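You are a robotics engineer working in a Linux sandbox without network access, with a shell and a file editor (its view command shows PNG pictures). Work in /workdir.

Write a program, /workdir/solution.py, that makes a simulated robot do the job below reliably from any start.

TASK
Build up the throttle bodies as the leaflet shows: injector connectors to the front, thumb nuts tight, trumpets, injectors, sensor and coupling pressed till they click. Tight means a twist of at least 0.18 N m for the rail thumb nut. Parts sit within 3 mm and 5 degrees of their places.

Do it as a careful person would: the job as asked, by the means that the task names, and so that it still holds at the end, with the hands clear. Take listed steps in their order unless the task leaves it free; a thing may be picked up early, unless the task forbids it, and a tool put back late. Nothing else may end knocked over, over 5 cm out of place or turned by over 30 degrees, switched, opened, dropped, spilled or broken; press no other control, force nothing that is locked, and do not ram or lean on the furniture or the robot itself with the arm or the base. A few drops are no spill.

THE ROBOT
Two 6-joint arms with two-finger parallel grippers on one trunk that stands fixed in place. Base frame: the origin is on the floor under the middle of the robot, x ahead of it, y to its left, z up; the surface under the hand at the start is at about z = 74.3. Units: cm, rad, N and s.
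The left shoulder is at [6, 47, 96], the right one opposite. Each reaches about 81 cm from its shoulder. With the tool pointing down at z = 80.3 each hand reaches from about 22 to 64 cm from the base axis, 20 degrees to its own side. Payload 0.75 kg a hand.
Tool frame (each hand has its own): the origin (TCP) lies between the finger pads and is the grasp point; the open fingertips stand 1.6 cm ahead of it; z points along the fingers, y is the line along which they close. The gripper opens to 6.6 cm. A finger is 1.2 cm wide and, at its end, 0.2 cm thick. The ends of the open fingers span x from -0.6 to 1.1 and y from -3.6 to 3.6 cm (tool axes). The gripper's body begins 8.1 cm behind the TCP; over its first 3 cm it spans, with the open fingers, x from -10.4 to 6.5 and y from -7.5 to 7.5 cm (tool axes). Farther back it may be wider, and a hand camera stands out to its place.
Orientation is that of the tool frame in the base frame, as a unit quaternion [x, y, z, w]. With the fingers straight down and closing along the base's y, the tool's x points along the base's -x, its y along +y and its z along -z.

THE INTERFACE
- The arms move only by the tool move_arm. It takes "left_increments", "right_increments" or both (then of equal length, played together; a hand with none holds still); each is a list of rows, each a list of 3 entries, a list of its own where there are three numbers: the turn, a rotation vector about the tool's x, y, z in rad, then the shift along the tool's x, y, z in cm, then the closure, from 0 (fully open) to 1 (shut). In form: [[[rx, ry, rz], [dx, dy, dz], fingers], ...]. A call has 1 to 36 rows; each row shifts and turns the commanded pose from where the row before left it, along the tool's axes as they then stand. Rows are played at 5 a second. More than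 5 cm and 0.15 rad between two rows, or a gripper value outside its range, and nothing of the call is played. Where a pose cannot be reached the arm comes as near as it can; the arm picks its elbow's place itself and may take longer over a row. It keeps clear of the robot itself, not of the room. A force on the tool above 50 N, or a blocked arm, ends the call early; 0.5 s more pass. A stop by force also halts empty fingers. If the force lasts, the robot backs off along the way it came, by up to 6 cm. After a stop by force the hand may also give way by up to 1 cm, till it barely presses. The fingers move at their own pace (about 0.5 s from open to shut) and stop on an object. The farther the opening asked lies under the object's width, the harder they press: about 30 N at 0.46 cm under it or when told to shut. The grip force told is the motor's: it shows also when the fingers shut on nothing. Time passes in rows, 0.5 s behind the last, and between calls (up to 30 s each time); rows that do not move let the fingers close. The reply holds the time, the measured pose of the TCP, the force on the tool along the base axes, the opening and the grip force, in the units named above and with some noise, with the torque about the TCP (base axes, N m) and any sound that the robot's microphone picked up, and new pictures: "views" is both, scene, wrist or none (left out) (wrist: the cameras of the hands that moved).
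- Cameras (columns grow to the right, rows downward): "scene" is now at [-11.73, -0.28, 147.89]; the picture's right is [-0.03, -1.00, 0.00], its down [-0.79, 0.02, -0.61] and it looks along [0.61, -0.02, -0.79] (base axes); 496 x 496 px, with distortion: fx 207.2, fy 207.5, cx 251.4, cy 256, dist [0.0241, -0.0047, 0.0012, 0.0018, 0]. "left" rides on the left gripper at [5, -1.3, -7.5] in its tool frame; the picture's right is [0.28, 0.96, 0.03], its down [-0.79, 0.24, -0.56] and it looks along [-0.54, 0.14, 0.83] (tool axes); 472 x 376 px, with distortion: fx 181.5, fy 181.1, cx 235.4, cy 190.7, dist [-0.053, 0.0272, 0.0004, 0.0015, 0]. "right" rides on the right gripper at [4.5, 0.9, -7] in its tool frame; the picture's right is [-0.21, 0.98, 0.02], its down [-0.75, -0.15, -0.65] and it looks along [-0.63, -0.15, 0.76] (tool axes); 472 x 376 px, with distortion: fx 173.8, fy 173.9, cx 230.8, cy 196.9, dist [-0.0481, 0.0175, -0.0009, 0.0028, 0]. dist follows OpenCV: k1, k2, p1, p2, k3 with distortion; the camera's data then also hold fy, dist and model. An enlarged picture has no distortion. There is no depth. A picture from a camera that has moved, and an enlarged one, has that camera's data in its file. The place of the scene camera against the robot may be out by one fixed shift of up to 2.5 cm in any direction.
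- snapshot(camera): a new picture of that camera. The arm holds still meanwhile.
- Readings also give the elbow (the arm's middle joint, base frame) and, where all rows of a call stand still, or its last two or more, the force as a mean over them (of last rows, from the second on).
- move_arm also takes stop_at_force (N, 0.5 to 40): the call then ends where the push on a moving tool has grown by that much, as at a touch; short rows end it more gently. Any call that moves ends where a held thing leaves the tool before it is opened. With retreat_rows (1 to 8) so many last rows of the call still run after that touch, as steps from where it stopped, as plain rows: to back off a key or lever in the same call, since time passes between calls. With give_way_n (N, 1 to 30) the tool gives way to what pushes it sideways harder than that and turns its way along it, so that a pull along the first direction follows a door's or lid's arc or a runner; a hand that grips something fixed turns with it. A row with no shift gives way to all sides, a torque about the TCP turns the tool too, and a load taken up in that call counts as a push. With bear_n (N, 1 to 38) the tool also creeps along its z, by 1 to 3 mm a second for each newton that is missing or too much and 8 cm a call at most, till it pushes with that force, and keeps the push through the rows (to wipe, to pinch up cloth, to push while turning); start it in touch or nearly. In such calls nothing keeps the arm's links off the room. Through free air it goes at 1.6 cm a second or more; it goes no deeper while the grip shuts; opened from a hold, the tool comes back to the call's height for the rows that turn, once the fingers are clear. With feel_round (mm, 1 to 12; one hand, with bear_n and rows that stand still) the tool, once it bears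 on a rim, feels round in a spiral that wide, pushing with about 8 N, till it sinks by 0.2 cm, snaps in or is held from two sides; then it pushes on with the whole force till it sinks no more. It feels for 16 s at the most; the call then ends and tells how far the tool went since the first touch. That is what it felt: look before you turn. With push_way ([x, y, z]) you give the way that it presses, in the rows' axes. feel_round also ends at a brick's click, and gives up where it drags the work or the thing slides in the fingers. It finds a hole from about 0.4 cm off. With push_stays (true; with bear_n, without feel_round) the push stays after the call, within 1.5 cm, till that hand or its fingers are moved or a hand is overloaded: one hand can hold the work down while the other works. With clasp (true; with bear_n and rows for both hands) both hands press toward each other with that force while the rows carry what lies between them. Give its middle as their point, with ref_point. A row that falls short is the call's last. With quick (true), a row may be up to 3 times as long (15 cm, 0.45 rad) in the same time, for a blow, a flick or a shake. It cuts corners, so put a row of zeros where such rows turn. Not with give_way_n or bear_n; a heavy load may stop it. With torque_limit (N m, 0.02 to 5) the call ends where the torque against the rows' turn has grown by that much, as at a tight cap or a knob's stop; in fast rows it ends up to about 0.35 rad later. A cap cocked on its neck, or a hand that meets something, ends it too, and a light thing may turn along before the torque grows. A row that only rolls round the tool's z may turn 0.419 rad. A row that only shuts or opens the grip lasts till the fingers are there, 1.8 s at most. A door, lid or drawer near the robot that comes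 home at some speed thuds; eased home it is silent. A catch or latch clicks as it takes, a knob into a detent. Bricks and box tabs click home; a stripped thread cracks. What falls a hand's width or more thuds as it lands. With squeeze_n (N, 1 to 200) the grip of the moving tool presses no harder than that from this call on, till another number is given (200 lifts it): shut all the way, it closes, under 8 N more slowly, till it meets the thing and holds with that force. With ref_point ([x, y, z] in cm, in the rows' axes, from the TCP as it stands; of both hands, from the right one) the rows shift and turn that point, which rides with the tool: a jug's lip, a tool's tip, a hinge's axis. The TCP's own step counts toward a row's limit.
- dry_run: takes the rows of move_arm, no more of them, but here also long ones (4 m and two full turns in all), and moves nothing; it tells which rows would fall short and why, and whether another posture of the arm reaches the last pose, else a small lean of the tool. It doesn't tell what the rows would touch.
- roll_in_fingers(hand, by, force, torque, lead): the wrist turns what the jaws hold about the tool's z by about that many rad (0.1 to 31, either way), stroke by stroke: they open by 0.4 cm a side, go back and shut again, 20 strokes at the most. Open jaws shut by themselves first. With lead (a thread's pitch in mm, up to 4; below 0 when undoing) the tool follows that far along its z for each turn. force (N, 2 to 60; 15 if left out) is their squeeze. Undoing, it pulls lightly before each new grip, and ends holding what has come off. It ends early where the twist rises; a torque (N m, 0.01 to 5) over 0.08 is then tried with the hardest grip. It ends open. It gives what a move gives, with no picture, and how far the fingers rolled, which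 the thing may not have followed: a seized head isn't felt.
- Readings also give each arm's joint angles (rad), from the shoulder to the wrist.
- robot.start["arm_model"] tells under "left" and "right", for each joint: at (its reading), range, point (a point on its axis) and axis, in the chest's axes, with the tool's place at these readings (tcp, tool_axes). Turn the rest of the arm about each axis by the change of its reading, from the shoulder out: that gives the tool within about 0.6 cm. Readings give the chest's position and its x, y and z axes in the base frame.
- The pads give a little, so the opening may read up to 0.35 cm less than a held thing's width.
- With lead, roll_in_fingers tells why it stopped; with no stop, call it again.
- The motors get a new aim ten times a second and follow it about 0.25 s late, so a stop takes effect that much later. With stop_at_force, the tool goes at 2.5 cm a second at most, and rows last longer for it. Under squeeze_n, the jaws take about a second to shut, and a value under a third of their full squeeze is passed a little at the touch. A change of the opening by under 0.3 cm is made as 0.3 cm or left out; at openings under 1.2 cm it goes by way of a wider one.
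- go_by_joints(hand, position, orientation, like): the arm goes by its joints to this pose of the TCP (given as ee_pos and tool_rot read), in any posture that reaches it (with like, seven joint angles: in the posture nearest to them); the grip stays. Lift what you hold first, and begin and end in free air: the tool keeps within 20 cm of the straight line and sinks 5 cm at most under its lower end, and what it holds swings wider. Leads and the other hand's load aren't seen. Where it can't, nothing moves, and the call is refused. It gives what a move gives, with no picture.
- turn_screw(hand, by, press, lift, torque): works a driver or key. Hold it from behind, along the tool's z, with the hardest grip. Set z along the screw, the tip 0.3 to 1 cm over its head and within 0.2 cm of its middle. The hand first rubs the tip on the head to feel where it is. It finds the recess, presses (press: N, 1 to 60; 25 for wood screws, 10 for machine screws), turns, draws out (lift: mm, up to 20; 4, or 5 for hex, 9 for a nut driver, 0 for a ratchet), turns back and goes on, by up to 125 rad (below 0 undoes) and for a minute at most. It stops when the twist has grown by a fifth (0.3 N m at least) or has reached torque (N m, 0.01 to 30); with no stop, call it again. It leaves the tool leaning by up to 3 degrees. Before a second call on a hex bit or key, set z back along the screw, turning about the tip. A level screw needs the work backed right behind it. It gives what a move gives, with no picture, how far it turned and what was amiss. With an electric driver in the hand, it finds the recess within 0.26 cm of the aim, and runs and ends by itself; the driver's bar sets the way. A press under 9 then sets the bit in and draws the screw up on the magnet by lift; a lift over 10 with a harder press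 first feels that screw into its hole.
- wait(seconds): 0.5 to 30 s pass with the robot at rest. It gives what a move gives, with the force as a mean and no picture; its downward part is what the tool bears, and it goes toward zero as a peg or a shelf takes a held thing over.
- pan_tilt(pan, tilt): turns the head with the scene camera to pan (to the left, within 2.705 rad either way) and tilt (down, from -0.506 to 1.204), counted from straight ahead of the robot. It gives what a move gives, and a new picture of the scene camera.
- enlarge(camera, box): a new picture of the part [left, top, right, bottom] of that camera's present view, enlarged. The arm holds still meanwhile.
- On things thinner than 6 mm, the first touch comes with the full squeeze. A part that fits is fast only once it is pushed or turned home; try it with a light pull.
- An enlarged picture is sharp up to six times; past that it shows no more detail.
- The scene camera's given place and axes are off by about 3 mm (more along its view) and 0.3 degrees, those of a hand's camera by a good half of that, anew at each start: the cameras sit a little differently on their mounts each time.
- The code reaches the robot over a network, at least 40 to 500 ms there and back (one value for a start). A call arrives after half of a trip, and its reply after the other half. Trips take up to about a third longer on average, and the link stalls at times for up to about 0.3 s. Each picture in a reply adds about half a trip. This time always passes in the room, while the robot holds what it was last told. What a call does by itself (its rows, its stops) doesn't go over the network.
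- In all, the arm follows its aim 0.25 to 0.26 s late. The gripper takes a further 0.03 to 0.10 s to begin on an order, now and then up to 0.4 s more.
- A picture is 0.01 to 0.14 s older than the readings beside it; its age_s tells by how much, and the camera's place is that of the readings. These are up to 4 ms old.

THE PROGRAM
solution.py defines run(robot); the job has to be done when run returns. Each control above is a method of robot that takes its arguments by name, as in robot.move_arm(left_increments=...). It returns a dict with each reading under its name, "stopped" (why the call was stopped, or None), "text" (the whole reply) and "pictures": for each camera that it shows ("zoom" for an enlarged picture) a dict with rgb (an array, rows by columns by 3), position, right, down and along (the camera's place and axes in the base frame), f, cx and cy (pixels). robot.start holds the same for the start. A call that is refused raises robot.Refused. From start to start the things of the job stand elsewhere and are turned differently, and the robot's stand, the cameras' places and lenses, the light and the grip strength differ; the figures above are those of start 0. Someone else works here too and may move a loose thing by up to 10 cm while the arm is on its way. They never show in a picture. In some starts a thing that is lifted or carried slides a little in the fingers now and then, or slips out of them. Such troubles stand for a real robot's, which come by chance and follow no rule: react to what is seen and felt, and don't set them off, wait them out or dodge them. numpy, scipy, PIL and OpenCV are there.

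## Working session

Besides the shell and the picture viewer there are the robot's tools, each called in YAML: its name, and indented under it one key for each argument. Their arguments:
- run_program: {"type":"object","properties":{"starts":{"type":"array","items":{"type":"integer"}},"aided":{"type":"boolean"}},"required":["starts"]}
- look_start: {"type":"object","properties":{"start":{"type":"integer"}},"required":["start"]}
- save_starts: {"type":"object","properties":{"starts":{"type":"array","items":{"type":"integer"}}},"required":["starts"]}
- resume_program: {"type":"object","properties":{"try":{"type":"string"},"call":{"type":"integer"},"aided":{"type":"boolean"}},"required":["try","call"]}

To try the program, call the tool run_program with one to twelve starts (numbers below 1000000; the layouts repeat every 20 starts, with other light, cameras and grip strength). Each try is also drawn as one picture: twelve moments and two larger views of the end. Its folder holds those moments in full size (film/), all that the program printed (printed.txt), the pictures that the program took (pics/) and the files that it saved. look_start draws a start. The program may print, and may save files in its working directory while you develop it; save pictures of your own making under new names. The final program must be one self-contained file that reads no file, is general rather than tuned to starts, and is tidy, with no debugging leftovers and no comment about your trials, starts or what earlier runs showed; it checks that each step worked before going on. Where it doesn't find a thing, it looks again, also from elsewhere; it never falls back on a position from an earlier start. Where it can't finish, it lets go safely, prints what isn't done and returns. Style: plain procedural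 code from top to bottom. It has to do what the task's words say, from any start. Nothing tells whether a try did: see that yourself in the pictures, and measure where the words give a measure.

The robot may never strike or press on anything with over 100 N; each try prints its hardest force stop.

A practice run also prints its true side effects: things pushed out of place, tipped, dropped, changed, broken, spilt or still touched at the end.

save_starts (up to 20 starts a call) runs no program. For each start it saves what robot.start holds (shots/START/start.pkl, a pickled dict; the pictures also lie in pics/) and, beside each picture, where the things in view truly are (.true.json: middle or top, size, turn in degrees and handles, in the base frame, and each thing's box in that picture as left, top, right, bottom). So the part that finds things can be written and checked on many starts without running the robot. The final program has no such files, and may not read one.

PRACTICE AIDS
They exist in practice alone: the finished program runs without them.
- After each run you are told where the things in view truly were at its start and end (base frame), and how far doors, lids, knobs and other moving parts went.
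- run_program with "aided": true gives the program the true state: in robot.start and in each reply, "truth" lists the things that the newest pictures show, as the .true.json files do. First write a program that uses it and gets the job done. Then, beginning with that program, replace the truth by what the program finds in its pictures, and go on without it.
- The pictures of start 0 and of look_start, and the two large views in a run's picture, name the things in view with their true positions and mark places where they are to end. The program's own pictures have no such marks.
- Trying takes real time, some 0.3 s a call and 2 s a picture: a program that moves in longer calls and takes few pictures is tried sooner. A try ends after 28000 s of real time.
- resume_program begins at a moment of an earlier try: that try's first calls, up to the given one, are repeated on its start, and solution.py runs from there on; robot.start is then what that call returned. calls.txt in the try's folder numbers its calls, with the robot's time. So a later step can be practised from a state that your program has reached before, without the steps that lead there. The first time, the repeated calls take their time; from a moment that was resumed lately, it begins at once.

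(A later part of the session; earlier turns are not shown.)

```bash
cd /workdir && cat src/c_*.py src/d_*.py
```

```text
# ---------------------------------------------------------------- pictures

def given_pose(picture):
    """A camera's pose as the robot reports it."""
    axes = Rotation.from_matrix(np.c_[picture['right'], picture['down'], picture['along']])
    return frame(axes.as_matrix(), picture['position'])


def camera_pose(camera, given, errors):
    """Where a camera truly is, by the calibrated errors."""
    if camera == 'scene':
        return given @ turn(*errors)
    mount = job.arms[camera].mount
    joints = inverse_kinematics(camera, given @ inverse(mount))
    return true_pose(camera, joints, errors) @ nudge(errors[16:], mount[:3, 3]) @ mount


def zoom(camera, point=None, radius=None, window=None):
    """An enlarged picture of the ball round a point, or of a window of the camera's view."""
    lens = job.lenses[camera]
    if window is None:
        given = given_pose(lens) if camera == 'scene' else read_pose(camera) @ job.arms[camera].mount
        ray = apply(inverse(camera_pose(camera, given, job.errors[camera])), point)
        depth, size = max(ray[2], 1.0), np.array(lens['rgb'].shape[1::-1])
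        half = size / 2 * np.clip(2 * lens['f'] * radius * norm(ray) / depth ** 2 / size[1], 1 / 6, 1)
        flat = ray[:2] / depth
        middle = (lens['cx'], lens['cy']) + lens['f'] * flat * (1 + lens.get('dist', [0])[0] * min(flat @ flat, 1))
        middle = np.clip(middle, half, size - half)
        window = np.r_[middle - half, middle + half]
    shot = job.robot.enlarge(camera=camera, box=[float(v) for v in window])['pictures']['zoom']
    given = given_pose(shot)
    return Record(camera=camera, rgb=shot['rgb'], f=shot['f'], middle=np.array([shot['cx'], shot['cy']]), given=given,
                  pose=camera_pose(camera, given, job.errors[camera]), maps={}, screens=[])


def project(picture, points):
    rays = apply(inverse(picture.pose), points)
    return picture.middle + picture.f * rays[..., :2] / np.maximum(rays[..., 2:], 1e-3)


def sight(picture, pixels):
    """The world directions of pixels."""
    flat = (np.asarray(pixels) - picture.middle) / picture.f
    return unit(flat @ picture.pose[:3, :2].T + picture.pose[:3, 2])


def at_height(picture, pixels, height):
    rays, eye = sight(picture, pixels), picture.pose[:3, 3]
    return eye + rays * (height - eye[2]) / np.minimum(rays[..., 2:], -1e-3)


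def gradients(picture):
    if 'gradients' not in picture.maps:
        image = np.log(cv2.GaussianBlur(picture.rgb.astype(np.float32), (0, 0), 1.0) + 30)
        picture.maps['gradients'] = [cv2.Sobel(image, cv2.CV_32F, k, 1 - k, scale=1 / 8) for k in (1, 0)]
    return picture.maps['gradients']


def edge_maps(picture):
    """For eight directions, how well each pixel suits an edge with that normal."""
    if 'edges' not in picture.maps:
        gx, gy = gradients(picture)
        xx, xy, yy = (gx * gx).sum(2), (gx * gy).sum(2), (gy * gy).sum(2)
        across = [np.sqrt(abs(c * c * xx + 2 * c * s * xy + s * s * yy))
                  for c, s in ((float(np.cos(a)), float(np.sin(a))) for a in np.arange(8) * np.pi / 8)]
        maps = []
        for k in range(8):
            strength = np.maximum(across[k] - 1.5 * across[k - 4] - 0.01, 0)
            strength = cv2.GaussianBlur(strength / (strength + 0.05), (0, 0), 2.0)
            maps.append(strength - 0.7 * cv2.blur(strength, (25, 25)))
        picture.maps['edges'] = maps
    return picture.maps['edges']


def in_view(picture, shape, pose, points):
    """Which points of a shape show: in the picture, and behind neither the shape nor one of the picture's screens."""
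    world, eye = apply(pose, points), picture.pose[:3, 3]
    pixels = project(picture, world)
    shown = ((pixels > 2) & (pixels < np.array(picture.rgb.shape[1::-1]) - 3)).all(1)
    for body, place in [(shape, pose)] + picture.screens:
        near = shown & (norm(np.cross(unit(world - eye), apply(place, body.centre) - eye), axis=1) < body.radius)
        if near.any():
            back = inverse(place)
            shown[near] = ~hidden(body, apply(back, world[near]), apply(back, eye))
    return shown


def edge_samples(picture, shape, pose, spacing=4):
    """World points, pixels and pixel normals of the edges that a shape should show."""
    eye = apply(inverse(pose), picture.pose[:3, 3])
    pixel = norm(eye - shape.centre) / picture.f
    points, tangents = contour(shape, eye, max(1, round(3 * spacing * pixel / shape.mesh)))
    shown = in_view(picture, shape, pose, points)
    world = apply(pose, points[shown])
    pixels = project(picture, world)
    run = project(picture, apply(pose, (points + pixel * tangents)[shown])) - pixels
    keep = norm(run, axis=1) > 0.25
    return world[keep], pixels[keep], unit(run[keep, ::-1] * (1, -1))


def nearest_edges(picture, pixels, normals, reach):
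    """How far along each normal the likeliest edge lies, and its weight."""
    steps = np.arange(-reach, reach + 0.1, 0.5)
    x, y = ((pixels[:, k, None] + steps * normals[:, k, None]).astype(np.float32) for k in (0, 1))
    gx, gy = (cv2.remap(g, x, y, cv2.INTER_CUBIC) for g in gradients(picture))
    nx, ny = normals.T[:, :, None, None]
    across, along = norm(gx * nx + gy * ny, axis=2), norm(gx * ny - gy * nx, axis=2)
    left, mid, right = across[:, :-2], across[:, 1:-1], across[:, 2:]
    weight = ((mid >= left) & (mid > right) & (mid > 0.025) & (along[:, 1:-1] < 0.5 * mid)) * mid / (mid + 0.08)
    offset = steps[1:-1] + 0.25 * np.clip((left - right) / np.minimum(left - 2 * mid + right, -1e-9), -1, 1)
    best = np.arange(len(pixels)), (weight * np.exp(-0.5 * (offset / (0.6 * reach)) ** 2)).argmax(1)
    return offset[best], weight[best]


def fit(pictures, shape, pose, spread, axes=np.eye(3), expected=None, reaches=(8, 6, 4, 3, 2, 2)):
    """Fits a pose to the edges in pictures. The spread tells how far it may shift along and turn about the axes.

    Gives the pose, the share of its edges that were found, and the information on a nudge about the shape's centre.
    """
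    expected = pose if expected is None else expected
    both = np.kron(np.eye(2), axes)
    prior = both @ np.diag(1 / np.square(spread)) @ both.T
    for reach in reaches:
        pivot = apply(pose, shape.centre)
        rows = []
        for picture in pictures:
            world, pixels, normals = edge_samples(picture, shape, pose)
            if len(world):
                slopes = [((project(picture, apply(nudge(step, pivot), world)) - pixels) * normals).sum(1) / 1e-4
                          for step in 1e-4 * np.eye(6)]
                rows.append(np.array([*slopes, *nearest_edges(picture, pixels, normals, reach)]))
        if not rows:
            return pose, 0.0, prior
        rows = np.hstack(rows)
        slopes, offsets, step = rows[:6], rows[6], np.zeros(6)
        pull = prior @ step_of(expected @ inverse(pose), pivot)
        for width in (0.5, 0.5, 0.25, 0.25, 0.25):
            weights = 0.3 * rows[7] / (1 + ((offsets - step @ slopes) / (width * reach)) ** 2) ** 2
            information = (slopes * weights) @ slopes.T + prior
            step = np.linalg.solve(information, slopes @ (weights * offsets) + pull)
        pose = nudge(step, pivot) @ pose
    return pose, np.mean((rows[7] > 0) & (abs(offsets - step @ slopes) < reaches[-1] / 2)), information


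def best_shift(layers, reach, stride):
    """The pixel shift at which points collect most from their maps; a layer is (map, pixels, weight)."""
    reach = int(reach / stride + 1) * stride
    total = np.zeros((2 * reach // stride + 1,) * 2, np.float32)
    for image, pixels, weight in layers:
        if len(pixels):
            padded = cv2.copyMakeBorder(image, reach, reach, reach, reach, cv2.BORDER_CONSTANT)
            total += weight * sum(padded[v:v + 2 * reach + 1:stride, u:u + 2 * reach + 1:stride]
                                  for u, v in pixels.round().astype(int))
    return np.array(np.unravel_index(total.argmax(), total.shape))[::-1] * stride - reach, total.max()


def edge_layers(picture, shape, pose, spacing):
    _, pixels, normals = edge_samples(picture, shape, pose, spacing)
    ways = np.round(bearing(normals.T) / (np.pi / 8)) % 8
    return [(image, pixels[ways == k], 1 / (len(pixels) + 5)) for k, image in enumerate(edge_maps(picture))]


def swing(picture, point, pixels):
    """The turn about the camera that moves a point's image by so many pixels."""
    eye = picture.pose[:3, 3]
    axis = np.cross(unit(point - eye), sight(picture, project(picture, point) + pixels))
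    return nudge(np.r_[0, 0, 0, axis], eye)


# ---------------------------------------------------------------- arms

SHOULDERS = {'left': np.array([6, 47, 96.0]), 'right': np.array([6, -47, 96.0])}
LINKS = ((2, (0, 0, 0)), (1, (6, 0, 30)), (1, (20, 0, 0)), (0, (10, 0, 0)), (1, (10.5, 0, 0)), (0, (9.5, 0, 0)))
UPPER_ARM, FOREARM, HAND_LENGTH, STRETCH = np.hypot(6, 30), 30.0, 20.0, 59.3
LOWEST = np.array([-2.0, -0.9, 0.58, -2.6, 0.3, -2.85])
HIGHEST = np.array([2.0, 1.19, 2.6, 2.6, 2.05, 2.85])
STIFFNESS = np.array([180, 150, 250, 80, 110, 20.0])
PITCH = 1.25
OPEN, FINGERTIP = 6.6, np.array([0.3, 0, 1.616])


def forward_kinematics(hand, joints):
    """The tool's pose, and each joint's axis and place."""
    pose, axes, places = shift(*SHOULDERS[hand]), [], []
    for (axis, link), angle in zip(LINKS, joints - (0, 0, np.pi / 2, 0, 0, 0)):
        axes.append(pose[:3, axis])
        places.append(pose[:3, 3])
        pose = pose @ turn(*np.eye(3)[axis] * angle) @ shift(*link)
    return pose @ turn(y=np.pi / 2), np.array(axes), np.array(places)


def inverse_kinematics(hand, pose):
    wrist = apply(pose, (0, 0, -HAND_LENGTH)) - SHOULDERS[hand]
    span, waist = min(norm(wrist), UPPER_ARM + FOREARM - 0.01), bearing(wrist)
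    rise = np.arctan2(wrist[2], norm(wrist[:2]))
    upper = rise + np.arccos((span ** 2 + UPPER_ARM ** 2 - FOREARM ** 2) / (2 * span * UPPER_ARM))
    fore = rise - np.arccos((span ** 2 + FOREARM ** 2 - UPPER_ARM ** 2) / (2 * span * FOREARM))
    shoulder = np.arctan2(30, 6) - upper
    rest = turn(y=fore) @ turn(z=-waist) @ pose @ turn(y=-np.pi / 2)
    return np.array([waist, shoulder, np.pi / 2 - fore - shoulder, np.arctan2(rest[1, 0], -rest[2, 0]),
                     np.arccos(np.clip(rest[0, 0], -1, 1)), np.arctan2(rest[0, 1], rest[0, 2])])


def gravity_load(hand, joints):
    """The torque of the arm's own weight on each joint, in N m."""
    tool, axes, places = forward_kinematics(hand, joints)
    centres = np.vstack([(places[:-1] + places[1:]) / 2, apply(tool, (-1.5, 0, -10))])
    weights = np.triu(np.ones((6, 6))) * (0, 0.09, 0.031, 0.04, 0.012, 0.059)
    levers = weights @ centres - weights.sum(1)[:, None] * places
    return levers[:, 0] * axes[:, 1] - levers[:, 1] * axes[:, 0]


def true_pose(hand, joints, errors):
    """Where the tool truly is at these readings: with the joints' offsets and sag, and the misfit of the arm's foot."""
    sag = np.r_[0, errors[6:10], 0] * gravity_load(hand, joints)
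    return nudge(errors[10:16], SHOULDERS[hand]) @ forward_kinematics(hand, joints + errors[:6] + sag)[0]


def joints_for(hand, pose):
    """The readings at which the tool truly has this pose."""
    errors = job.errors[hand]
    joints = inverse_kinematics(hand, inverse(nudge(errors[10:16], SHOULDERS[hand])) @ pose) - errors[:6]
    return joints - np.r_[0, errors[6:10], 0] * gravity_load(hand, joints)


def reachable(hand, pose):
    if not 20 < norm(apply(pose, (0, 0, -HAND_LENGTH)) - SHOULDERS[hand] - job.errors[hand][10:13]) < STRETCH:
        return False
    joints = joints_for(hand, pose)
    return bool((joints > LOWEST).all() and (joints < HIGHEST).all())


def read_pose(hand):
    return frame(Rotation.from_quat(job.reply[hand + '_tool_rot']).as_matrix(), job.reply[hand + '_ee_pos'])


def read_joints(hand):
    """The joint angles that best suit the readings of the tool's pose and of the elbow's place."""
    pose = read_pose(hand)
    joints = inverse_kinematics(hand, pose)
    _, axes, places = forward_kinematics(hand, joints)
    elbow = np.cross(axes, places[2] - places).T * (1, 1, 0, 0, 0, 0)
    slopes = np.vstack([jacobian(hand, joints, np.zeros(3)) * np.c_[[1, 1, 1, 5, 5, 5]], elbow])
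    return joints + np.linalg.lstsq(slopes, np.r_[np.zeros(6), job.reply[hand + '_elbow'] - places[2]], rcond=None)[0]


def tool_pose(hand):
    return true_pose(hand, read_joints(hand), job.errors[hand])


def finger_gap(hand):
    return job.reply[hand + '_finger_gap']


def jacobian(hand, joints, point):
    """How a point of the tool frame shifts and turns with each joint."""
    tool, axes, places = forward_kinematics(hand, joints)
    return np.r_[np.cross(axes, apply(tool, point) - places).T, axes.T]


def rows_for(hand, aims, pace):
    """The rows that lead the motors' aim through a list of joint angles, by at most so many cm a row."""
    arm = job.arms[hand]
    rows, pose = [], forward_kinematics(hand, arm.aim)[0]
    for aim in aims:
        share, start = 0.0, arm.aim
        while share < 1:
            speed = jacobian(hand, arm.aim, np.zeros(3)) @ (aim - start)
            needed = max(norm(speed[:3]) / pace, norm(speed[3:]) / 0.12, abs(aim - start).max() / 0.15, 1e-6)
            share = min(1.0, share + (1 - share) / np.ceil(needed * (1 - share)) + 1e-9)
            arm.aim = start + share * (aim - start)
            last, pose = pose, forward_kinematics(hand, arm.aim)[0]
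            step = step_of(inverse(last) @ pose)
            rows.append([step[3:].tolist(), step[:3].tolist(), arm.closure])
    return rows


def play(rows, **options):
    """Plays the rows of one hand or both, and counts the clicks that are heard."""
    count = max(map(len, rows.values()))
    rows = {hand: [[[0] * 3, [0] * 3, job.arms[hand].closure]] * (count - len(rows[hand])) + rows[hand] for hand in rows}
    for first in range(0, count, 36):
        job.reply = job.robot.move_arm(**{hand + '_increments': rows[hand][first:first + 36] for hand in rows},
                                       **options)
        job.clicks += any(word in str(job.reply.get('heard')) for word in ('click', 'snap'))
        if job.reply['stopped'] or 'out of reach' in job.reply['text']:
            for hand in rows:
                job.arms[hand].aim = read_joints(hand)
            raise Trouble(f"a move was stopped: {job.reply['stopped'] or 'out of reach'}")


def command(hand, aims, pace=3.5, **options):
    play({hand: rows_for(hand, aims, pace)}, **options)


def lag_scale(hand, joints):
    """Sag and friction grow with a joint's load."""
    return 1 + abs(gravity_load(hand, joints))


def aims_for(hand, path):
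    """Aims that lie ahead of a path of joint readings by what each joint has lately lagged in that direction."""
    arm = job.arms[hand]
    aims, last, arm.run = [], read_joints(hand), np.zeros(6)
    for joints in path:
        change = joints - last
        arm.run = np.where(change * arm.run > 0, arm.run + change, change)
        ways = np.where(abs(arm.run) > 0.002, arm.run > 0, arm.ways)
        if (ways != arm.ways)[1:3].any():
            aims.append(last + arm.lags[ways, range(6)] * lag_scale(hand, last))
        aims.append(joints + arm.lags[ways, range(6)] * lag_scale(hand, joints))
        last, arm.ways = joints, ways
    return aims


def follow(hand, path, pace=3.5, **options):
    """Moves through joint readings in free air, and learns from how far the joints lag at the end."""
    arm, aims = job.arms[hand], aims_for(hand, path)
    command(hand, aims + aims[-1:], pace, **options)
    surprise = (arm.aim - read_joints(hand)) / lag_scale(hand, path[-1]) - arm.lags[arm.ways, range(6)]
    arm.lags[arm.ways, range(6)] += (abs(arm.run) > 0.015) * 0.3 * np.clip(surprise, -0.002, 0.002)
    arm.friction = abs(job.reply[hand + '_contact_force'][2])


def touching(hand):
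    return job.reply[hand + '_contact_force'][2] > job.arms[hand].friction + 5


def relax(*hands):
    """Takes the strain off the arms."""
    rows = {}
    for hand in hands:
        arm, joints = job.arms[hand], read_joints(hand)
        rows[hand] = rows_for(hand, np.linspace(arm.aim, joints + arm.lags.mean(0) * lag_scale(hand, joints), 3), 4)
    play(rows)


def glide(hand, pose, pace=1.0, **options):
    """Moves the tool along a straight line."""
    start = tool_pose(hand)
    step = step_of(pose @ inverse(start), start[:3, 3])
    count = int(max(norm(step[:3]) / pace, norm(step[3:]) / 0.1)) + 1
    path = [joints_for(hand, nudge(step * (k + 1) / count, start[:3, 3]) @ start) for k in range(count)]
    follow(hand, np.clip(path, LOWEST - 0.1, HIGHEST + 0.02), **options)


def fine_step(hand, joints, point, error):
    """The joint step that moves a point of the tool by an error while the elbow, which sticks, stays as it is."""
    weights = np.array([1, 1, 1, 2, 2, 2])
    slopes = jacobian(hand, joints, point) * weights[:, None] * (1, 1, 0, 1, 1, 1)
    return np.linalg.lstsq(slopes, error * weights, rcond=None)[0]


def backed_off(hand, pose, offset):
    """The pose at this offset from which fine steps lead to the given one."""
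    joints = joints_for(hand, pose)
    return true_pose(hand, joints + fine_step(hand, joints, FINGERTIP, np.r_[offset, 0, 0, 0]), job.errors[hand])


def pose_error(hand, pose, point):
    tool = tool_pose(hand)
    return step_of(pose @ inverse(tool), apply(tool, point))


def creep(hand, pose, point=FINGERTIP, **options):
    """One fine step toward a pose. The shoulder's play is taken up where it turns round; a small rise is left out."""
    arm, joints, error = job.arms[hand], read_joints(hand), pose_error(hand, pose, point)
    error[2] *= not 0 < error[2] < 0.25
    step, start = fine_step(hand, joints, point, error), arm.aim.copy()
    way = int(step[1] > 0)
    if abs(step[1]) > 0.001 and way != arm.ways[1]:
        start[1] = joints[1] + (0.9 * arm.lags[way, 1] + 0.1 * arm.lags[1 - way, 1]) * lag_scale(hand, joints)[1]
        arm.ways[1] = way
    count = int(norm(error[:3]) / 0.7) + 1
    command(hand, [start + step * min(k / count, 1) for k in range(count + 2)], **options)


def settle(hand, pose, point=FINGERTIP, within=0.05, slack=0.12):
    """Creeps until a point of the tool is within so many cm of its place sideways, and no higher than the slack."""
    for _ in range(8):
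        error = pose_error(hand, pose, point)
        if touching(hand) or norm(error[:2]) < within and -slack < error[2] < slack + 0.25:
            break
        creep(hand, pose, point)


def set_fingers(hand, gap, **options):
    job.arms[hand].closure = float(np.clip(1 - gap / OPEN, 0, 1))
    command(hand, [job.arms[hand].aim] * 2, **options)


def roll(hand, angle, step=0.4, **options):
    """Rolls the wrist alone."""
    count = int(abs(angle) / step) + 1
    job.arms[hand].aim = job.arms[hand].aim + (0, 0, 0, 0, 0, angle)
    play({hand: [[[0, 0, angle / count * (k < count)], [0, 0, 0], job.arms[hand].closure] for k in range(count + 2)]},
         **options)


def anchor(hand):
    """In free air: gives the motors a known aim, from which the rows then count."""
    arm, joints = job.arms[hand], read_joints(hand)
    aim = joints + arm.lags.mean(0) * lag_scale(hand, joints)
    pose = forward_kinematics(hand, aim)[0]
    job.reply = job.robot.go_by_joints(hand=hand, position=pose[:3, 3].tolist(), like=job.reply[hand + '_joint angles'],
                                       orientation=Rotation.from_matrix(pose[:3, :3]).as_quat().tolist())
    arm.aim = aim


def pointing(way, lean=0.0, roll=0.0):
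    """The tool's axes with the fingers leaning from straight down toward a bearing."""
    return turn(z=way) @ turn(y=np.pi - lean) @ turn(z=roll)


def rest_pose(hand):
    way = np.sign(SHOULDERS[hand][1]) * 20 * DEG
    return shift(*SHOULDERS[hand]) @ turn(z=way) @ shift(x=33, z=6) @ pointing(0)


def set_up(robot):
    vars(job).clear()
    vars(job).update(robot=robot, reply=robot.start, scale=1.0, shapes={}, lenses={}, arms={}, things=[], clicks=0,
                     errors={'scene': np.zeros(3), 'left': np.zeros(22), 'right': np.zeros(22)})
    for hand in HANDS:
        job.lenses[hand] = robot.start['pictures'].get(hand) or robot.snapshot(camera=hand)['pictures'][hand]
        job.arms[hand] = Record(mount=inverse(read_pose(hand)) @ given_pose(job.lenses[hand]), aim=read_joints(hand),
                                closure=0.0, friction=5.0, ways=np.ones(6, int), load=None, grasp=None,
                                lags=np.array([[-2, -5.2, -3.4, -2, -1, -2], [2, -0.5, 0, 2, 1, 2]]) / 1000)
```

```bash
cd /workdir && cat src/e_*.py src/g_*.py
```

```text
# ---------------------------------------------------------------- calibration

ARM_SPREAD = np.r_[[2.5 * DEG] * 6, 0.002, 0.003, 0.01, 0.01, [2] * 3, [DEG] * 3, 0.12, 0.12, 0.25, [0.2 * DEG] * 3]
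LOOSE = np.array([2, 2, 2, 0.1, 0.1, 0.1])


def sighting(picture, subject, shape, pose, information):
    """What a fit tells the calibration: the subject's pose before the camera, at unit size, and how firmly."""
    back = inverse(picture.pose)
    pivot = apply(pose, shape.centre)
    change = np.array([step_of(back @ nudge(step, pivot) @ picture.pose) / 1e-4 for step in 1e-4 * np.eye(6)]).T
    doubt = change @ np.linalg.inv(information) @ change.T + np.diag([0.04 ** 2] * 3 + [0.002 ** 2] * 3)
    seen = back @ pose
    seen[:3, 3] /= job.scale if subject == 'bank' else 1
    return Record(camera=picture.camera, given=picture.given, subject=subject, seen=seen,
                  weight=np.linalg.inv(np.linalg.cholesky(doubt)))


def misfit(view, values):
    """How far a sighting is from what the values predict: bank place and turn, size, and the cameras' errors."""
    errors = {'scene': values[5:8], 'left': values[8:30], 'right': values[30:]}[view.camera]
    seen = view.seen.copy()
    if view.subject == 'bank':
        seen[:3, 3] *= values[4]
        predicted = inverse(camera_pose(view.camera, view.given, errors)) @ shift(*values[:3]) @ turn(z=values[3])
    else:
        mount = job.arms[view.camera].mount
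        predicted = inverse(nudge(errors[16:], mount[:3, 3]) @ mount)
    return view.weight @ step_of(predicted @ inverse(seen))


def adjust(views, rounds):
    """Improves the calibration by robust least squares over all sightings."""
    values = np.r_[job.bank.pose[:3, 3], bearing(job.bank.pose[:, 0]), job.scale,
                   job.errors['scene'], job.errors['left'], job.errors['right']]
    expected = np.r_[values[:4], 0.97, np.zeros(47)]
    prior = np.diag(np.r_[50, 50, 50, 1, 0.04, [0.3 * DEG] * 3, ARM_SPREAD, ARM_SPREAD] ** -2.0)
    columns = {'scene': range(8), 'left': np.r_[0:5, 8:30], 'right': np.r_[0:5, 30:52]}
    for index in range(rounds):
        information, pull = prior.copy(), prior @ (expected - values)
        for view in views:
            error, slopes = misfit(view, values), np.zeros((52, 6))
            for k in columns[view.camera]:
                slopes[k] = (misfit(view, values + 1e-5 * np.eye(52)[k]) - error) / 1e-5
            trust = 1 if index == 0 and view is views[-1] else 1 / (1 + error @ error / 30)
            information += trust * slopes @ slopes.T
            pull -= trust * slopes @ error
        values = values + np.linalg.solve(information, pull)
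    job.bank.pose, job.table, job.scale = shift(*values[:3]) @ turn(z=values[3]), values[2], values[4]
    job.errors = {'scene': values[5:8], 'left': values[8:30], 'right': values[30:]}


def sight_bank(camera, doubt):
    """Finds the bank in a camera whose aim may be out by that angle."""
    shape = shape_of('bank')
    centre = apply(job.bank.pose, shape.centre)
    picture = zoom(camera, centre, 15 + 35 * doubt)
    eye, guesses = picture.pose[:3, 3], []
    for roll in np.linspace(-doubt, doubt, 2 * int(doubt / 0.03) + 3):
        pose = nudge(np.r_[0, 0, 0, roll * unit(centre - eye)], eye) @ job.bank.pose
        pixels, score = best_shift(edge_layers(picture, shape, pose, 8), 1.5 * doubt * picture.f + 10, 3)
        guesses.append((score, swing(picture, centre, pixels) @ pose))
    guesses.sort(key=lambda guess: -guess[0])
    for _, pose in guesses[:3]:
        pose, found, information = fit([picture], shape, pose, LOOSE, reaches=(14, 10, 8, 6, 4, 3, 2, 2))
        if found > 0.45:
            return sighting(picture, 'bank', shape, pose, information)
    return None


def sight_fingers(hand):
    shape = finger_shape(finger_gap(hand))
    picture = zoom(hand, apply(tool_pose(hand), (0, 0, -0.5)), 3.0)
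    tool = picture.pose @ inverse(job.arms[hand].mount)
    pose, _, information = fit([picture], shape, tool, [0.2, 0.2, 0.3, 0.004, 0.004, 0.004], tool[:3, :3],
                               reaches=(16, 12, 8, 6, 4, 3, 2))
    return sighting(picture, 'fingers', shape, pose, information)


def viewpoint(hand, target, way, radius, height, roll):
    """The tool pose that shows a target to the hand's camera, with the wrist so placed against the shoulder."""
    wrist = SHOULDERS[hand] + (radius * np.cos(way), radius * np.sin(way), height)
    line = unit(target - wrist)
    return shift(*wrist) @ pointing(bearing(line), np.arccos(-line[2]), roll) @ turn(y=0.03) @ shift(z=HAND_LENGTH)


def calibrate():
    """Shows the bank to each hand's camera from many postures and works out where the arms truly are."""
    views = [view for view in [sight_bank('scene', 0.01)] if view]
    postures = ((20, 42, 24, 0), (0, 52, 22, 0), (-14, 50, 22, -60), (-25, 36, 24, -20), (0, 34, 30, 70),
                (14, 53, 21, 80), (40, 52, 16, 20), (55, 36, 18, -50))
    for hand in HANDS:
        side, count = np.sign(SHOULDERS[hand][1]), 0
        set_fingers(hand, 2.5)
        views.append(sight_fingers(hand))
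        job.arms[hand].closure = 0.0
        for way, radius, height, roll in postures:
            centre = apply(job.bank.pose, (0, 0, 4))
            way = bearing(centre - SHOULDERS[hand]) + side * way * DEG
            pose = viewpoint(hand, centre, way, radius, height, side * roll * DEG)
            if reachable(hand, pose):
                follow(hand, [joints_for(hand, pose)])
                view = sight_bank(hand, (8 if count == 0 else 4 if count < 3 else 2) * DEG)
                if view:
                    views.append(view)
                    adjust(views, 2)
                    count += 1
        follow(hand, [joints_for(hand, rest_pose(hand))])
        if count < 4:
            raise Trouble(f"the {hand} hand's camera does not make out the bank")
    adjust(views, 2)
    return views


# ---------------------------------------------------------------- planning

# Per part: the heights at which it may be gripped, best first; how far the fingertips reach past that point; its
# width there; the opening that clears it; and how far above its seat it first meets the bank.
PARTS = {
    'sensor': Record(grips=(2.4,), bite=0.7, width=2.2, opening=3.4, entry=1.2),
    'injector': Record(grips=(4.9,), bite=0.5, width=0.9, opening=2.4, entry=1.2),
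    'rail': Record(grips=(1.1,), bite=0.8, width=2.0, opening=3.2, entry=3.4),
    'nut': Record(grips=(1.0,), bite=0.55, width=2.6, opening=3.8, entry=1.4),
    'coupling': Record(grips=(1.5,), bite=0.7, width=1.8, opening=3.0, entry=1.2),
    'ring': Record(grips=(0.5,), bite=0.25, width=0.47, opening=1.8, entry=0),
    'short trumpet': Record(grips=(2.2,), bite=0.8, width=4.6, opening=6.6, entry=1.0),
    'long trumpet': Record(grips=(4.4,), bite=0.8, width=4.6, opening=6.6, entry=1.0),
}


def hand_shape(gap):
    """The hand behind its fingers' ends, roughly."""
    key = 'hand', round(gap, 1)
    if key not in job.shapes:
        blocks = [box((-2.6, 2.8), (side * (gap / 2 + 0.3), side * (gap / 2 + 2.3)), (-8, -3), 'k') for side in (1, -1)]
        blocks += [box((-3, 3), (-7.5, 7.5), (-10, -8.1), 'k'), box((-10.4, -3), (-2.6, 2.6), (-12, -8.1), 'k'),
                   box((3.3, 7), (-3, 3), (-10, -6.8), 'k'), box((-3, 3), (-3, 3), (-23, -10), 'k')]
        job.shapes[key] = make_shape([], blocks, mesh=2.0)
    return job.shapes[key]


def surroundings(*left_out):
    """A search tree of the skins of all things but these."""
    return cKDTree(np.vstack([apply(thing.pose, shape_of(thing.kind).cloud) for thing in job.things
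                              if thing.pose is not None and not any(thing is other for other in left_out)]))


def distance(tree, points, limit=2.5):
    return min(limit, tree.query(points, distance_upper_bound=limit)[0].min())


def clearance(hand, pose, gap, tree, load=None):
    """How much room the hand has to spare: to the things, the table and the robot's deck."""
    fingers, body = apply(pose, finger_shape(round(gap, 1)).cloud[::5]), apply(pose, hand_shape(gap).cloud)
    if load is not None:
        fingers = np.vstack([fingers, apply(pose, load)])
    deck = np.vstack([fingers, body]) - SHOULDERS[hand] - job.errors[hand][10:13] - (13.5, 0, -12)
    return min(distance(tree, fingers), distance(tree, body, 3.3) - 0.8, body[:, 2].min() - job.table - 0.6,
               np.maximum(deck[:, 0], deck[:, 2]).min() - 0.8)


def raised(hand, pose, height):
    """The pose so much higher, and drawn in if the arm would not reach that."""
    wrist = apply(pose, (0, 0, -HAND_LENGTH)) + height * UP - SHOULDERS[hand] - job.errors[hand][10:13]
    excess = norm(wrist[:2]) - np.sqrt(max((STRETCH + 0.4) ** 2 - wrist[2] ** 2, 0))
    return shift(*-max(excess, 0) * unit(wrist[:2]), height) @ pose


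def travel(hand, pose):
    """Takes the hand and its load to a pose, over whatever lies between."""
    arm, start = job.arms[hand], tool_pose(hand)
    tree, gap = surroundings(arm.load), max(finger_gap(hand), OPEN * (1 - arm.closure))
    load = apply(inverse(arm.grasp), shape_of(arm.load.kind).cloud[::8]) if arm.load else None
    room = min([2.0] + [clearance(hand, end, gap, tree, load) - 0.2 for end in (start, pose)])
    for top in pose[2, 3] + np.arange(2, 24, 3):
        rise, fall = ([joints_for(hand, raised(hand, end, height))
                       for height in np.linspace(0, max(top - end[2, 3], 0), int(max(top - end[2, 3], 0) / 2.5 + 1.9))]
                      for end in (start, pose))
        count = int(max(abs(fall[-1] - rise[-1]) * (20, 20, 16, 10, 10, 9))) + 2
        path = rise[1:] + list(np.linspace(rise[-1], fall[-1], count)[1:]) + fall[-2::-1]
        if all(clearance(hand, true_pose(hand, joints, job.errors[hand]), gap, tree, load) > room for joints in path):
            break
    follow(hand, np.clip(path, LOWEST - 0.1, HIGHEST + 0.02), pace=4.5)


def park(hand):
    if norm(step_of(inverse(rest_pose(hand)) @ tool_pose(hand))[:3]) > 4:
        travel(hand, rest_pose(hand))


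def grasps(thing):
    """Ways to hold a part, as (tool pose in the part's frame, cost)."""
    part, up = PARTS[thing.kind], thing.pose[2, :3]
    if thing.kind == 'rail':
        ways = (0, 180)
    elif abs(up[2]) < 0.7:
        ways = bearing(up) / DEG + np.array([0, 180])
    else:
        ways = range(0, 360, 15)
    leans = range(-16, 57, 8) if up[2] > 0.7 else range(-180, 180, 9)
    asides = {'rail': ((-2.2, 0), (2.2, 0)), 'ring': ((0, -2.28), (0, 2.28))}.get(thing.kind, ((0, 0),))
    for (rank, height), aside, way, lean in product(enumerate(part.grips), asides, ways, leans):
        grasp = (turn(z=way * DEG) @ shift(*np.r_[aside, height] * job.scale) @ pointing(0, lean * DEG)
                 @ shift(*(part.bite * UP - FINGERTIP)))
        tips = apply(thing.pose @ grasp, FINGERTIP + ((0.5, 0, 0), (-0.5, 0, 0)))[:, 2].min()
        foot = apply(thing.pose, shape_of(thing.kind).cloud)[:, 2].min()
        yield shift(*up * max(0, foot + 0.15 - tips)) @ grasp, rank + (lean / 25) ** 2 + 0.3 * (lean < 0)


def posture_cost(hand, pose, gap, tree, known):
    """How awkward a tool pose is; infinite where the arm cannot take it."""
    key = hand, gap, (pose.round(2) + 0.0).tobytes()
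    if key not in known:
        known[key] = np.inf
        if pose[2, 2] < -0.45 and reachable(hand, pose) and reachable(hand, shift(z=3) @ pose):
            room = clearance(hand, pose, gap, tree)
            if room > 0.25:
                span = norm(apply(pose, (0, 0, -HAND_LENGTH)) - SHOULDERS[hand] - job.errors[hand][10:13])
                known[key] = 0.6 / min(room, 1.5) ** 2 + max(0, span - 56) / 4 + (joints_for(hand, pose)[5] / 5) ** 2
    return known[key]


def plan(thing, goals, hands=HANDS):
    """The cheapest hand and grasp that take a part to one of these (pose, cost) goals, or None."""
    tree, known, best = surroundings(thing), {}, None
    opening = min(OPEN, PARTS[thing.kind].opening)
    for hand, (grasp, cost) in product(hands, grasps(thing)):
        cost += posture_cost(hand, thing.pose @ grasp, opening, tree, known)
        for goal, extra in goals:
            if cost + extra < (best.cost if best else np.inf):
                total = cost + extra + posture_cost(hand, goal @ grasp, opening - 0.4, tree, known)
                if total < (best.cost if best else np.inf):
                    best = Record(hand=hand, grasp=grasp, goal=goal, cost=total)
    return best
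```

```bash
cd /workdir && cat src/h_*.py src/i_*.py; cat dv.py ed.py build.sh exp.py tr.sh
```

```text
# ---------------------------------------------------------------- handling

def screen(picture, *left_out):
    """Tells a picture what may stand in the way: the other things and the camera's own fingers."""
    picture.screens = [(shape_of(thing.kind), thing.pose) for thing in job.things
                       if thing.pose is not None and not any(thing is other for other in left_out)]
    if picture.camera in HANDS:
        picture.screens.append((finger_shape(finger_gap(picture.camera) - 0.1), tool_pose(picture.camera)))
    else:
        picture.screens += [(shape(finger_gap(hand)), tool_pose(hand))
                            for hand in HANDS for shape in (finger_shape, hand_shape)]
    return picture


def close_up(camera, thing, margin=0.6):
    shape = shape_of(thing.kind)
    return screen(zoom(camera, apply(thing.pose, shape.centre), shape.radius + margin), thing)


def track(picture, thing, reach, spread, axes=np.eye(3)):
    """Looks for a thing within so many cm of where it is thought to be; gives its pose and how well that suits."""
    shape = shape_of(thing.kind)
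    centre = apply(thing.pose, shape.centre)
    pixels, _ = best_shift(edge_layers(picture, shape, thing.pose, 8),
                           reach * picture.f / norm(centre - picture.pose[:3, 3]), 2)
    start = shift(*(apply(swing(picture, centre, pixels), centre) - centre)) @ thing.pose
    return fit([picture], shape, start, spread, axes, reaches=(12, 10, 8, 6, 4, 3, 3))[:2]


def move_bank(pose):
    for thing in job.things:
        if thing.seat is not None:
            thing.pose = pose @ thing.seat


def see_bank(camera):
    """Fits the bank afresh, as this camera has it."""
    pose, found = track(close_up(camera, job.bank), job.bank, 1.0, [0.5, 0.5, 0.5, 0.02, 0.02, 0.05])
    if found > 0.4:
        move_bank(pose)
    return found


def see_load(hand):
    """Fits the held part afresh, since it may have slid in the fingers."""
    arm, tool = job.arms[hand], tool_pose(hand)
    arm.load.pose = tool @ inverse(arm.grasp)
    pose, found = track(close_up(hand, arm.load), arm.load, 0.5, [0.2, 0.1, 0.2, 0.015, 0.06, 0.03], tool[:3, :3])
    arm.load.pose, arm.grasp = pose, inverse(pose) @ tool
    return found


def see_rail(hand):
    """The hand's camera looks along the held rail, so the head's tells where it is lengthwise against the bank."""
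    arm, tool = job.arms[hand], tool_pose(hand)
    arm.load.pose = held_pose(hand)
    across = close_up('scene', job.bank)
    seen, found = track(across, job.bank, 1.0, [0.5, 0.5, 0.1, 0.002, 0.002, 0.05])
    across.pose = job.bank.pose @ inverse(seen) @ across.pose
    pose, found, _ = fit([screen(across, arm.load), close_up(hand, arm.load)], shape_of('rail'), arm.load.pose,
                         [1, 0.1, 0.2, 0.015, 0.06, 0.03], tool[:3, :3], reaches=(14, 12, 10, 8, 6, 4, 3, 2, 2))
    arm.load.pose, arm.grasp = pose, inverse(pose) @ tool
    return found


def pick(thing, hand, grasp):
    """Takes a part: looks at it from above, grips it, lifts it and checks that it came along."""
    arm, part = job.arms[hand], PARTS[thing.kind]
    arm.closure = max(0.0, 1 - max(part.opening, 4.5) / OPEN)
    back = unit(UP - (thing.pose @ grasp)[:3, 2])
    travel(hand, backed_off(hand, thing.pose @ grasp, 5 * back))
    thing.pose, found = track(close_up(hand, thing, 1.2), thing, 1.5, [0.4, 0.4, 0.4, 0.01, 0.01, 0.05])
    arm.closure = max(0.0, 1 - part.opening / OPEN)
    settle(hand, shift(*3 * back) @ thing.pose @ grasp, within=0.3, slack=0.6)
    settle(hand, shift(*1.0 * back) @ thing.pose @ grasp, within=0.25, slack=0.3)
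    settle(hand, thing.pose @ grasp, within=0.15)
    if touching(hand):
        relax(hand)
    set_fingers(hand, 0)
    arm.load, arm.grasp = thing, inverse(thing.pose) @ tool_pose(hand)
    creep(hand, shift(z=2.5) @ tool_pose(hand))
    return see_load(hand)




def held_pose(hand):
    return tool_pose(hand) @ inverse(job.arms[hand].grasp)


def lower(hand, goal):
    """Lowers the load toward a pose until it bears on something; gives its height above that pose."""
    arm, heights = job.arms[hand], [np.inf, np.inf, (held_pose(hand) - goal)[2, 3]]
    while heights[-3] - heights[-1] > 0.12 and heights[-1] > -0.6 and not touching(hand):
        creep(hand, shift(z=heights[-1] - 0.35) @ goal @ arm.grasp, inverse(arm.grasp)[:3, 3])
        heights.append((held_pose(hand) - goal)[2, 3])
    return heights[-1]


def press(hand, point, most=36):
    """Pushes straight down, harder and harder, until something clicks."""
    rest, clicks = job.arms[hand].aim, job.clicks
    push = -jacobian(hand, read_joints(hand), point)[2] / 100 / STIFFNESS
    for force in range(3, most + 1, 3):
        command(hand, [rest + force * push] * 3)
        if job.clicks > clicks or norm(job.reply[hand + '_contact_force']) > 42:
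            break
    command(hand, [rest] * 2)


def let_go(hand):
    """Takes the strain off the arm, opens the fingers and draws them away."""
    arm = job.arms[hand]
    relax(hand)
    thing, arm.load = arm.load, None
    thing.pose = held_pose(hand)
    set_fingers(hand, PARTS[thing.kind].opening)
    creep(hand, shift(*3.5 * unit(UP - tool_pose(hand)[:3, 2])) @ tool_pose(hand))


def put_down(hand, goal):
    arm = job.arms[hand]
    travel(hand, backed_off(hand, goal @ arm.grasp, 2.5 * UP))
    see_load(hand)
    settle(hand, shift(z=0.8) @ goal @ arm.grasp, within=0.3, slack=0.3)
    lower(hand, goal)
    let_go(hand)


def insert(hand, seat):
    """Sets the load into or onto its seat on the bank."""
    arm = job.arms[hand]
    entry = PARTS[arm.load.kind].entry * job.scale
    travel(hand, backed_off(hand, job.bank.pose @ seat @ arm.grasp, (entry + 2) * UP))
    for _ in range(4):
        arm.load.pose = held_pose(hand)
        see_bank(hand)
        see_rail(hand) if arm.load.kind == 'rail' else see_load(hand)
        goal = job.bank.pose @ seat
        settle(hand, shift(z=entry + 0.5) @ goal @ arm.grasp, inverse(arm.grasp)[:3, 3], within=0.07, slack=0.2)
        if lower(hand, goal) < entry - 0.5:
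            return
        creep(hand, shift(z=entry + 1.6) @ goal @ arm.grasp)
    raise Trouble(f'the {arm.load.kind} does not go onto its seat')


def tighten(nut):
    """Runs a nut down its stud with the nearer hand until it is tight."""
    hand = min(HANDS, key=lambda hand: norm(nut.pose[:3, 3] - SHOULDERS[hand]))
    axes = pointing(bearing(nut.pose[:3, 3] - SHOULDERS[hand]), 0, -1.4) @ shift(z=-FINGERTIP[2] - 0.5)
    for _ in range(10):
        job.arms[hand].closure = 1 - 4.2 / OPEN
        travel(hand, backed_off(hand, shift(*nut.pose[:3, 3]) @ axes, 2.5 * UP))
        see_bank(hand)
        nut.pose, found = track(close_up(hand, nut), nut, 0.7, [0.06, 0.06, 0.5, 0.01, 0.01, 0.01])
        nut.seat[2, 3] = (nut.pose - job.bank.pose)[2, 3]
        settle(hand, shift(*nut.pose[:3, 3] + 0.8 * UP) @ axes, np.zeros(3), within=0.15, slack=0.3)
        settle(hand, shift(*nut.pose[:3, 3]) @ axes, np.zeros(3), within=0.1)
        job.reply = job.robot.roll_in_fingers(hand=hand, by=12, lead=PITCH, torque=0.26)
        stopped = job.reply['stopped']
        job.arms[hand].aim, job.arms[hand].closure = read_joints(hand), 0.2
        glide(hand, shift(z=3.5) @ tool_pose(hand))
        anchor(hand)
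        if stopped:
            return


def bank_path(goal):
    step = step_of(goal @ inverse(job.bank.pose), job.bank.pose[:3, 3])
    count = int((norm(step[:3]) + 12 * abs(step[5])) / 0.8) + 2
    return [nudge(step * share, job.bank.pose[:3, 3]) @ job.bank.pose for share in np.linspace(0, 1, count)]


def post_grips(hand, path):
    """The tool poses in which a hand holds its post of the bank all along a path, closing along the pull."""
    post = np.array([-np.sign(SHOULDERS[hand][1]) * STUD_X[0], RAIL_Y, 5.4]) * job.scale
    tree, best = surroundings(), (np.inf, None)
    first, pull = bearing(apply(path[0], post) - SHOULDERS[hand]), unit(apply(path[-1], post) - apply(path[0], post))
    for offset, lean in product(range(-90, 91, 10), range(0, 57, 8)):
        axes = pointing(first + offset * DEG, lean * DEG)
        poses = [shift(*apply(pose, post)) @ axes @ shift(x=-0.2) for pose in path]
        cost = posture_cost(hand, poses[0], 3.4, tree, {}) + 4 * (axes[:3, 0] @ pull) ** 2 + 4 * (axes[:3, 2] @ pull) ** 2
        if cost + (lean / 60) ** 2 < best[0] and all(reachable(hand, pose) for pose in poses):
            best = cost + (lean / 60) ** 2, poses
    return best[1]


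def slide_bank(goal):
    """Slides the bank over the table by its two posts."""
    for hand in HANDS:
        job.arms[hand].closure = 1 - 3.4 / OPEN
        grasp = inverse(job.bank.pose) @ post_grips(hand, bank_path(goal))[0]
        travel(hand, backed_off(hand, job.bank.pose @ grasp, 4 * UP))
        see_bank(hand)
        settle(hand, job.bank.pose @ grasp, within=0.12, slack=0.4)
        set_fingers(hand, 0)
    path, rows = bank_path(goal), {}
    for hand in HANDS:
        tool = tool_pose(hand)
        poses = [frame(tool[:3, :3], (pose @ inverse(path[0]) @ tool)[:3, 3]) for pose in path[1:]]
        rows[hand] = rows_for(hand, aims_for(hand, [joints_for(hand, pose) for pose in poses]), 4)
    play(rows)
    relax(*HANDS)
    left, right = (tool_pose(hand)[:2, 3] for hand in HANDS)
    move_bank(shift(*(left + right) / 2, job.table) @ turn(z=bearing(right - left)) @ shift(y=-RAIL_Y * job.scale))
    for hand in HANDS:
        set_fingers(hand, 3.8)
        glide(hand, shift(z=7) @ tool_pose(hand))
        park(hand)
"""dev helpers: logging robot wrapper, drawing, truth"""
import os; os.environ['OMP_NUM_THREADS']='1'
import lib, pickle, time, re, copy
from lib import *
from mont import mont
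cv2.setNumThreads(1)
np.set_printoptions(suppress=True,precision=2,linewidth=200)
NAMES={'throttle body bank':'bank','air pressure sensor':'sensor','green injector':'injector','fuel rail':'rail','rail thumb nut':'nut','fuel coupling':'coupling','trumpet seal ring':'ring','short intake trumpet':'short trumpet','long intake trumpet':'long trumpet'}
def start_no(): return int(re.search(r'start(\d+)',os.getcwd()).group(1))
def draw(pic,items,up=2,spacing=3):
    im=cv2.resize(pic.rgb[:,:,::-1],None,fx=up,fy=up,interpolation=cv2.INTER_CUBIC)
    for it,(shape,pose) in enumerate(items):
        for u,v in (edge_samples(pic,shape,pose,spacing)[1]+.5)*up-.5: cv2.circle(im,(int(round(u*8)),int(round(v*8))),4,[(0,255,0),(255,0,255),(255,255,0)][it%3],-1,cv2.LINE_AA,3)
    return im
def slim(p): return Record(**{**vars(p),'maps':{},'screens':[]})
def state(): return copy.deepcopy({k:v for k,v in vars(job).items() if k not in('robot','shapes')})
def restore(st,robot=None):
    vars(job).clear(); vars(job).update(copy.deepcopy(st),shapes={},robot=robot)
def true_pose_of(t,scale):
    k=NAMES[t['name']]; c=np.array(t['centre'],float); old=job.scale; job.scale=scale; sh=shape_of(k); job.scale=old
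    return shift(*c)@turn(z=t.get('yaw',0)*DEG)@shift(*-sh.centre)
LOG=dict(pics=[],states={},n=0,ims=[])
class Spy:
    def __init__(s,r,n0=0): s.r=r; s.start=r.start; s.Refused=r.Refused; LOG['n']=n0; s.truth=None
    def __getattr__(s,k):
        def f(**kw):
            LOG['n']+=1; r=getattr(s.r,k)(**kw)
            if r.get('truth'): s.truth=r['truth']
            ex={a:b for a,b in r.items() if a not in KEYS and not re.match('(left|right)_|.*allow|.*times; it',a)}
            if ex or r.get('stopped'): print('   #',LOG['n'],k,ex,r.get('stopped') or '')
            return r
        return f
KEYS={'stopped','text','t','pictures','truth','chest position','chest axes','head pan, tilt'}
def spy_track():
    t0=lib.track
    def t(pic,thing,*a,**k):
        p,q=t0(pic,thing,*a,**k); sh=shape_of(thing.kind); c=apply(thing.pose,sh.centre)
        print('   see',LOG['n'],pic.camera,thing.kind,step_of(p@inverse(thing.pose),c)*[1,1,1,57.3,57.3,57.3],np.round(q,2))
        LOG['pics'].append(Record(n=LOG['n'],pic=slim(pic),kind=thing.kind,before=thing.pose,pose=p,gap=finger_gap(pic.camera) if pic.camera in HANDS else 0,tool=tool_pose(pic.camera) if pic.camera in HANDS else None,things=[(x.kind,x.pose) for x in job.things if x is not thing],args=(a,k),scale=job.scale))
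        im=draw(pic,[(sh,p)],1,7); cv2.imwrite(f"v{LOG['n']:04d}.jpg",im if pic.camera=='scene' else im[::-1,::-1]); return p,q
    lib.track=t
def mark(name): LOG['states'][name]=(LOG['n'],state()); print('MARK',name,LOG['n'])
def dump(): pickle.dump(LOG,open('log.pkl','wb'))
def status(h,ref=None,tag=''):
    a=job.arms[h]; P=tool_pose(h)@inverse(a.grasp)
    print(tag,LOG['n'],step_of(P@inverse(ref),ref[:3,3])*[1,1,1,57.3,57.3,57.3],'F',np.round(job.reply.get(h+'_mean force',job.reply[h+'_contact_force'])),'gap',finger_gap(h),((a.aim-read_joints(h))*1000).round())
def from_truth(o):
    b=o['bank']; G=job.bank.pose@inverse(true_pose_of(b,job.scale)); job.bank.seat=np.eye(4); job.things=[job.bank]
    for t in o['truth']:
        k=NAMES.get(t['name'])
        if k and k!='bank':
            P=true_pose_of(t,job.scale)
            if t.get('tilt',0)>60: P=P@shift(z=1.7)@turn(y=np.pi/2)@shift(z=-1.7)
            job.things.append(Record(kind=k,pose=G@P,seat=None))
    R=[t.pose for t in job.things if t.kind in('sensor','injector')]
    job.things.append(Record(kind='rack',pose=frame(R[0][:3,:3],np.mean([r[:3,3] for r in R],0)-[0,0,.6]),seat=None))
def of(k): return [t for t in job.things if t.kind==k]
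def spy_moves(names=('creep',),full=False):
    p0=lib.play
    def p(rows,**k):
        try: p0(rows,**k)
        finally:
            import traceback
            fn=[f.name for f in traceback.extract_stack() if f.filename.endswith('lib.py') and f.name not in('command','follow')]
            for h in rows:
                a=job.arms[h]; P=tool_pose(h)@inverse(a.grasp) if a.load else tool_pose(h)@shift(*FINGERTIP)
                if hasattr(job,'bank'): P=inverse(job.bank.pose)@P
                LOG.setdefault('q',[]).append((LOG['n'],h,fn[-3:],a.aim.copy(),read_joints(h),np.r_[job.reply.get(h+'_mean force',job.reply[h+'_contact_force']),job.reply[h+'_torque']]))
                tilt=np.degrees(np.arcsin(np.clip(P[:2,2],-1,1)))
                TRACE.write(f"{LOG['n']} t{job.reply['t']:.0f} {'>'.join(fn[-3:])} {h[0]} {a.load.kind if a.load else '-'} p{P[:3,3]} tilt{tilt.round(1)} yaw{np.degrees(bearing(P[:,0])):.1f} F{np.round(job.reply.get(h+'_mean force',job.reply[h+'_contact_force'])).astype(int)} gap{finger_gap(h)} g{job.reply[h+'_gripper_force']} {job.reply.get('heard') or ''}\n"); TRACE.flush()
    lib.play=p
    global TRACE; TRACE=open('trace.txt','w')
def resume(robot,run,name):
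    n,st=pickle.load(open(f'/workdir/runs/{run}/log.pkl','rb'))['states'][name]; robot=Spy(robot,n); restore(st,robot); job.reply={**job.reply,**robot.start}; spy_track(); spy_moves(); return robot
import glob,re
def setdef(name,new,after=None):
    """replace a top-level def (or add after another one)"""
    for p in sorted(glob.glob('/workdir/src/*.py')):
        s=open(p).read(); m=re.search(r'^def %s\(.*?(?=^\S|\Z)'%(after or name),s.replace('\ndef ','\ndef '),re.S|re.M) if False else None
        i=s.find('\ndef %s('%(after or name))
        if i<0: continue
        m=re.search(r'\n\n\n(?=\S)',s[i:]); j=i+m.start() if m else len(s.rstrip('\n'))
        new=new.strip('\n')
        s=s[:j]+'\n\n\n'+new+s[j:] if after else s[:i]+'\n'+new+s[j:] if new else s[:i-2]+s[j:]
        open(p,'w').write(s); return
    raise SystemExit('no def '+(after or name))
def sub(a,b):
    hits=[p for p in glob.glob('/workdir/src/*.py') if a in open(p).read()]
    assert len(hits)==1 and open(hits[0]).read().count(a)==1,(a,hits)
    s=open(hits[0]).read(); open(hits[0],'w').write(s.replace(a,b))
#!/bin/sh
cd /workdir && cat src/*.py > lib.py && python3 -c "import lib"
from dv import *
def put(th,seat,spins,hands=HANDS,push=True):
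    seat=shift(*np.array(seat)*job.scale)
    p=plan(th,[(job.bank.pose@seat@turn(z=a*DEG),0) for a in spins],hands); h=p.hand; arm=job.arms[h]; print(th.kind,h,round(p.cost,2),np.degrees(np.arccos(-p.grasp[2,2])).round())
    seat=inverse(job.bank.pose)@p.goal
    lib.pick(th,h,p.grasp); mark('held '+th.kind); c=job.clicks
    lib.insert(h,seat)
    if push and c==job.clicks: lib.press(h,inverse(arm.grasp)[:3,3])
    lib.let_go(h); th.seat=seat; lib.see_bank(h); lib.track(close_up(h,th),th,.5,[.3,.3,.5,.05,.05,.1])
#!/bin/sh
awk "$2" /workdir/runs/$1*/trace.txt | cut -c1-150 | sed 's/insert>//; s/>creep//; s/ t[0-9]* / /; s/ g[0-9.]* / /'
```

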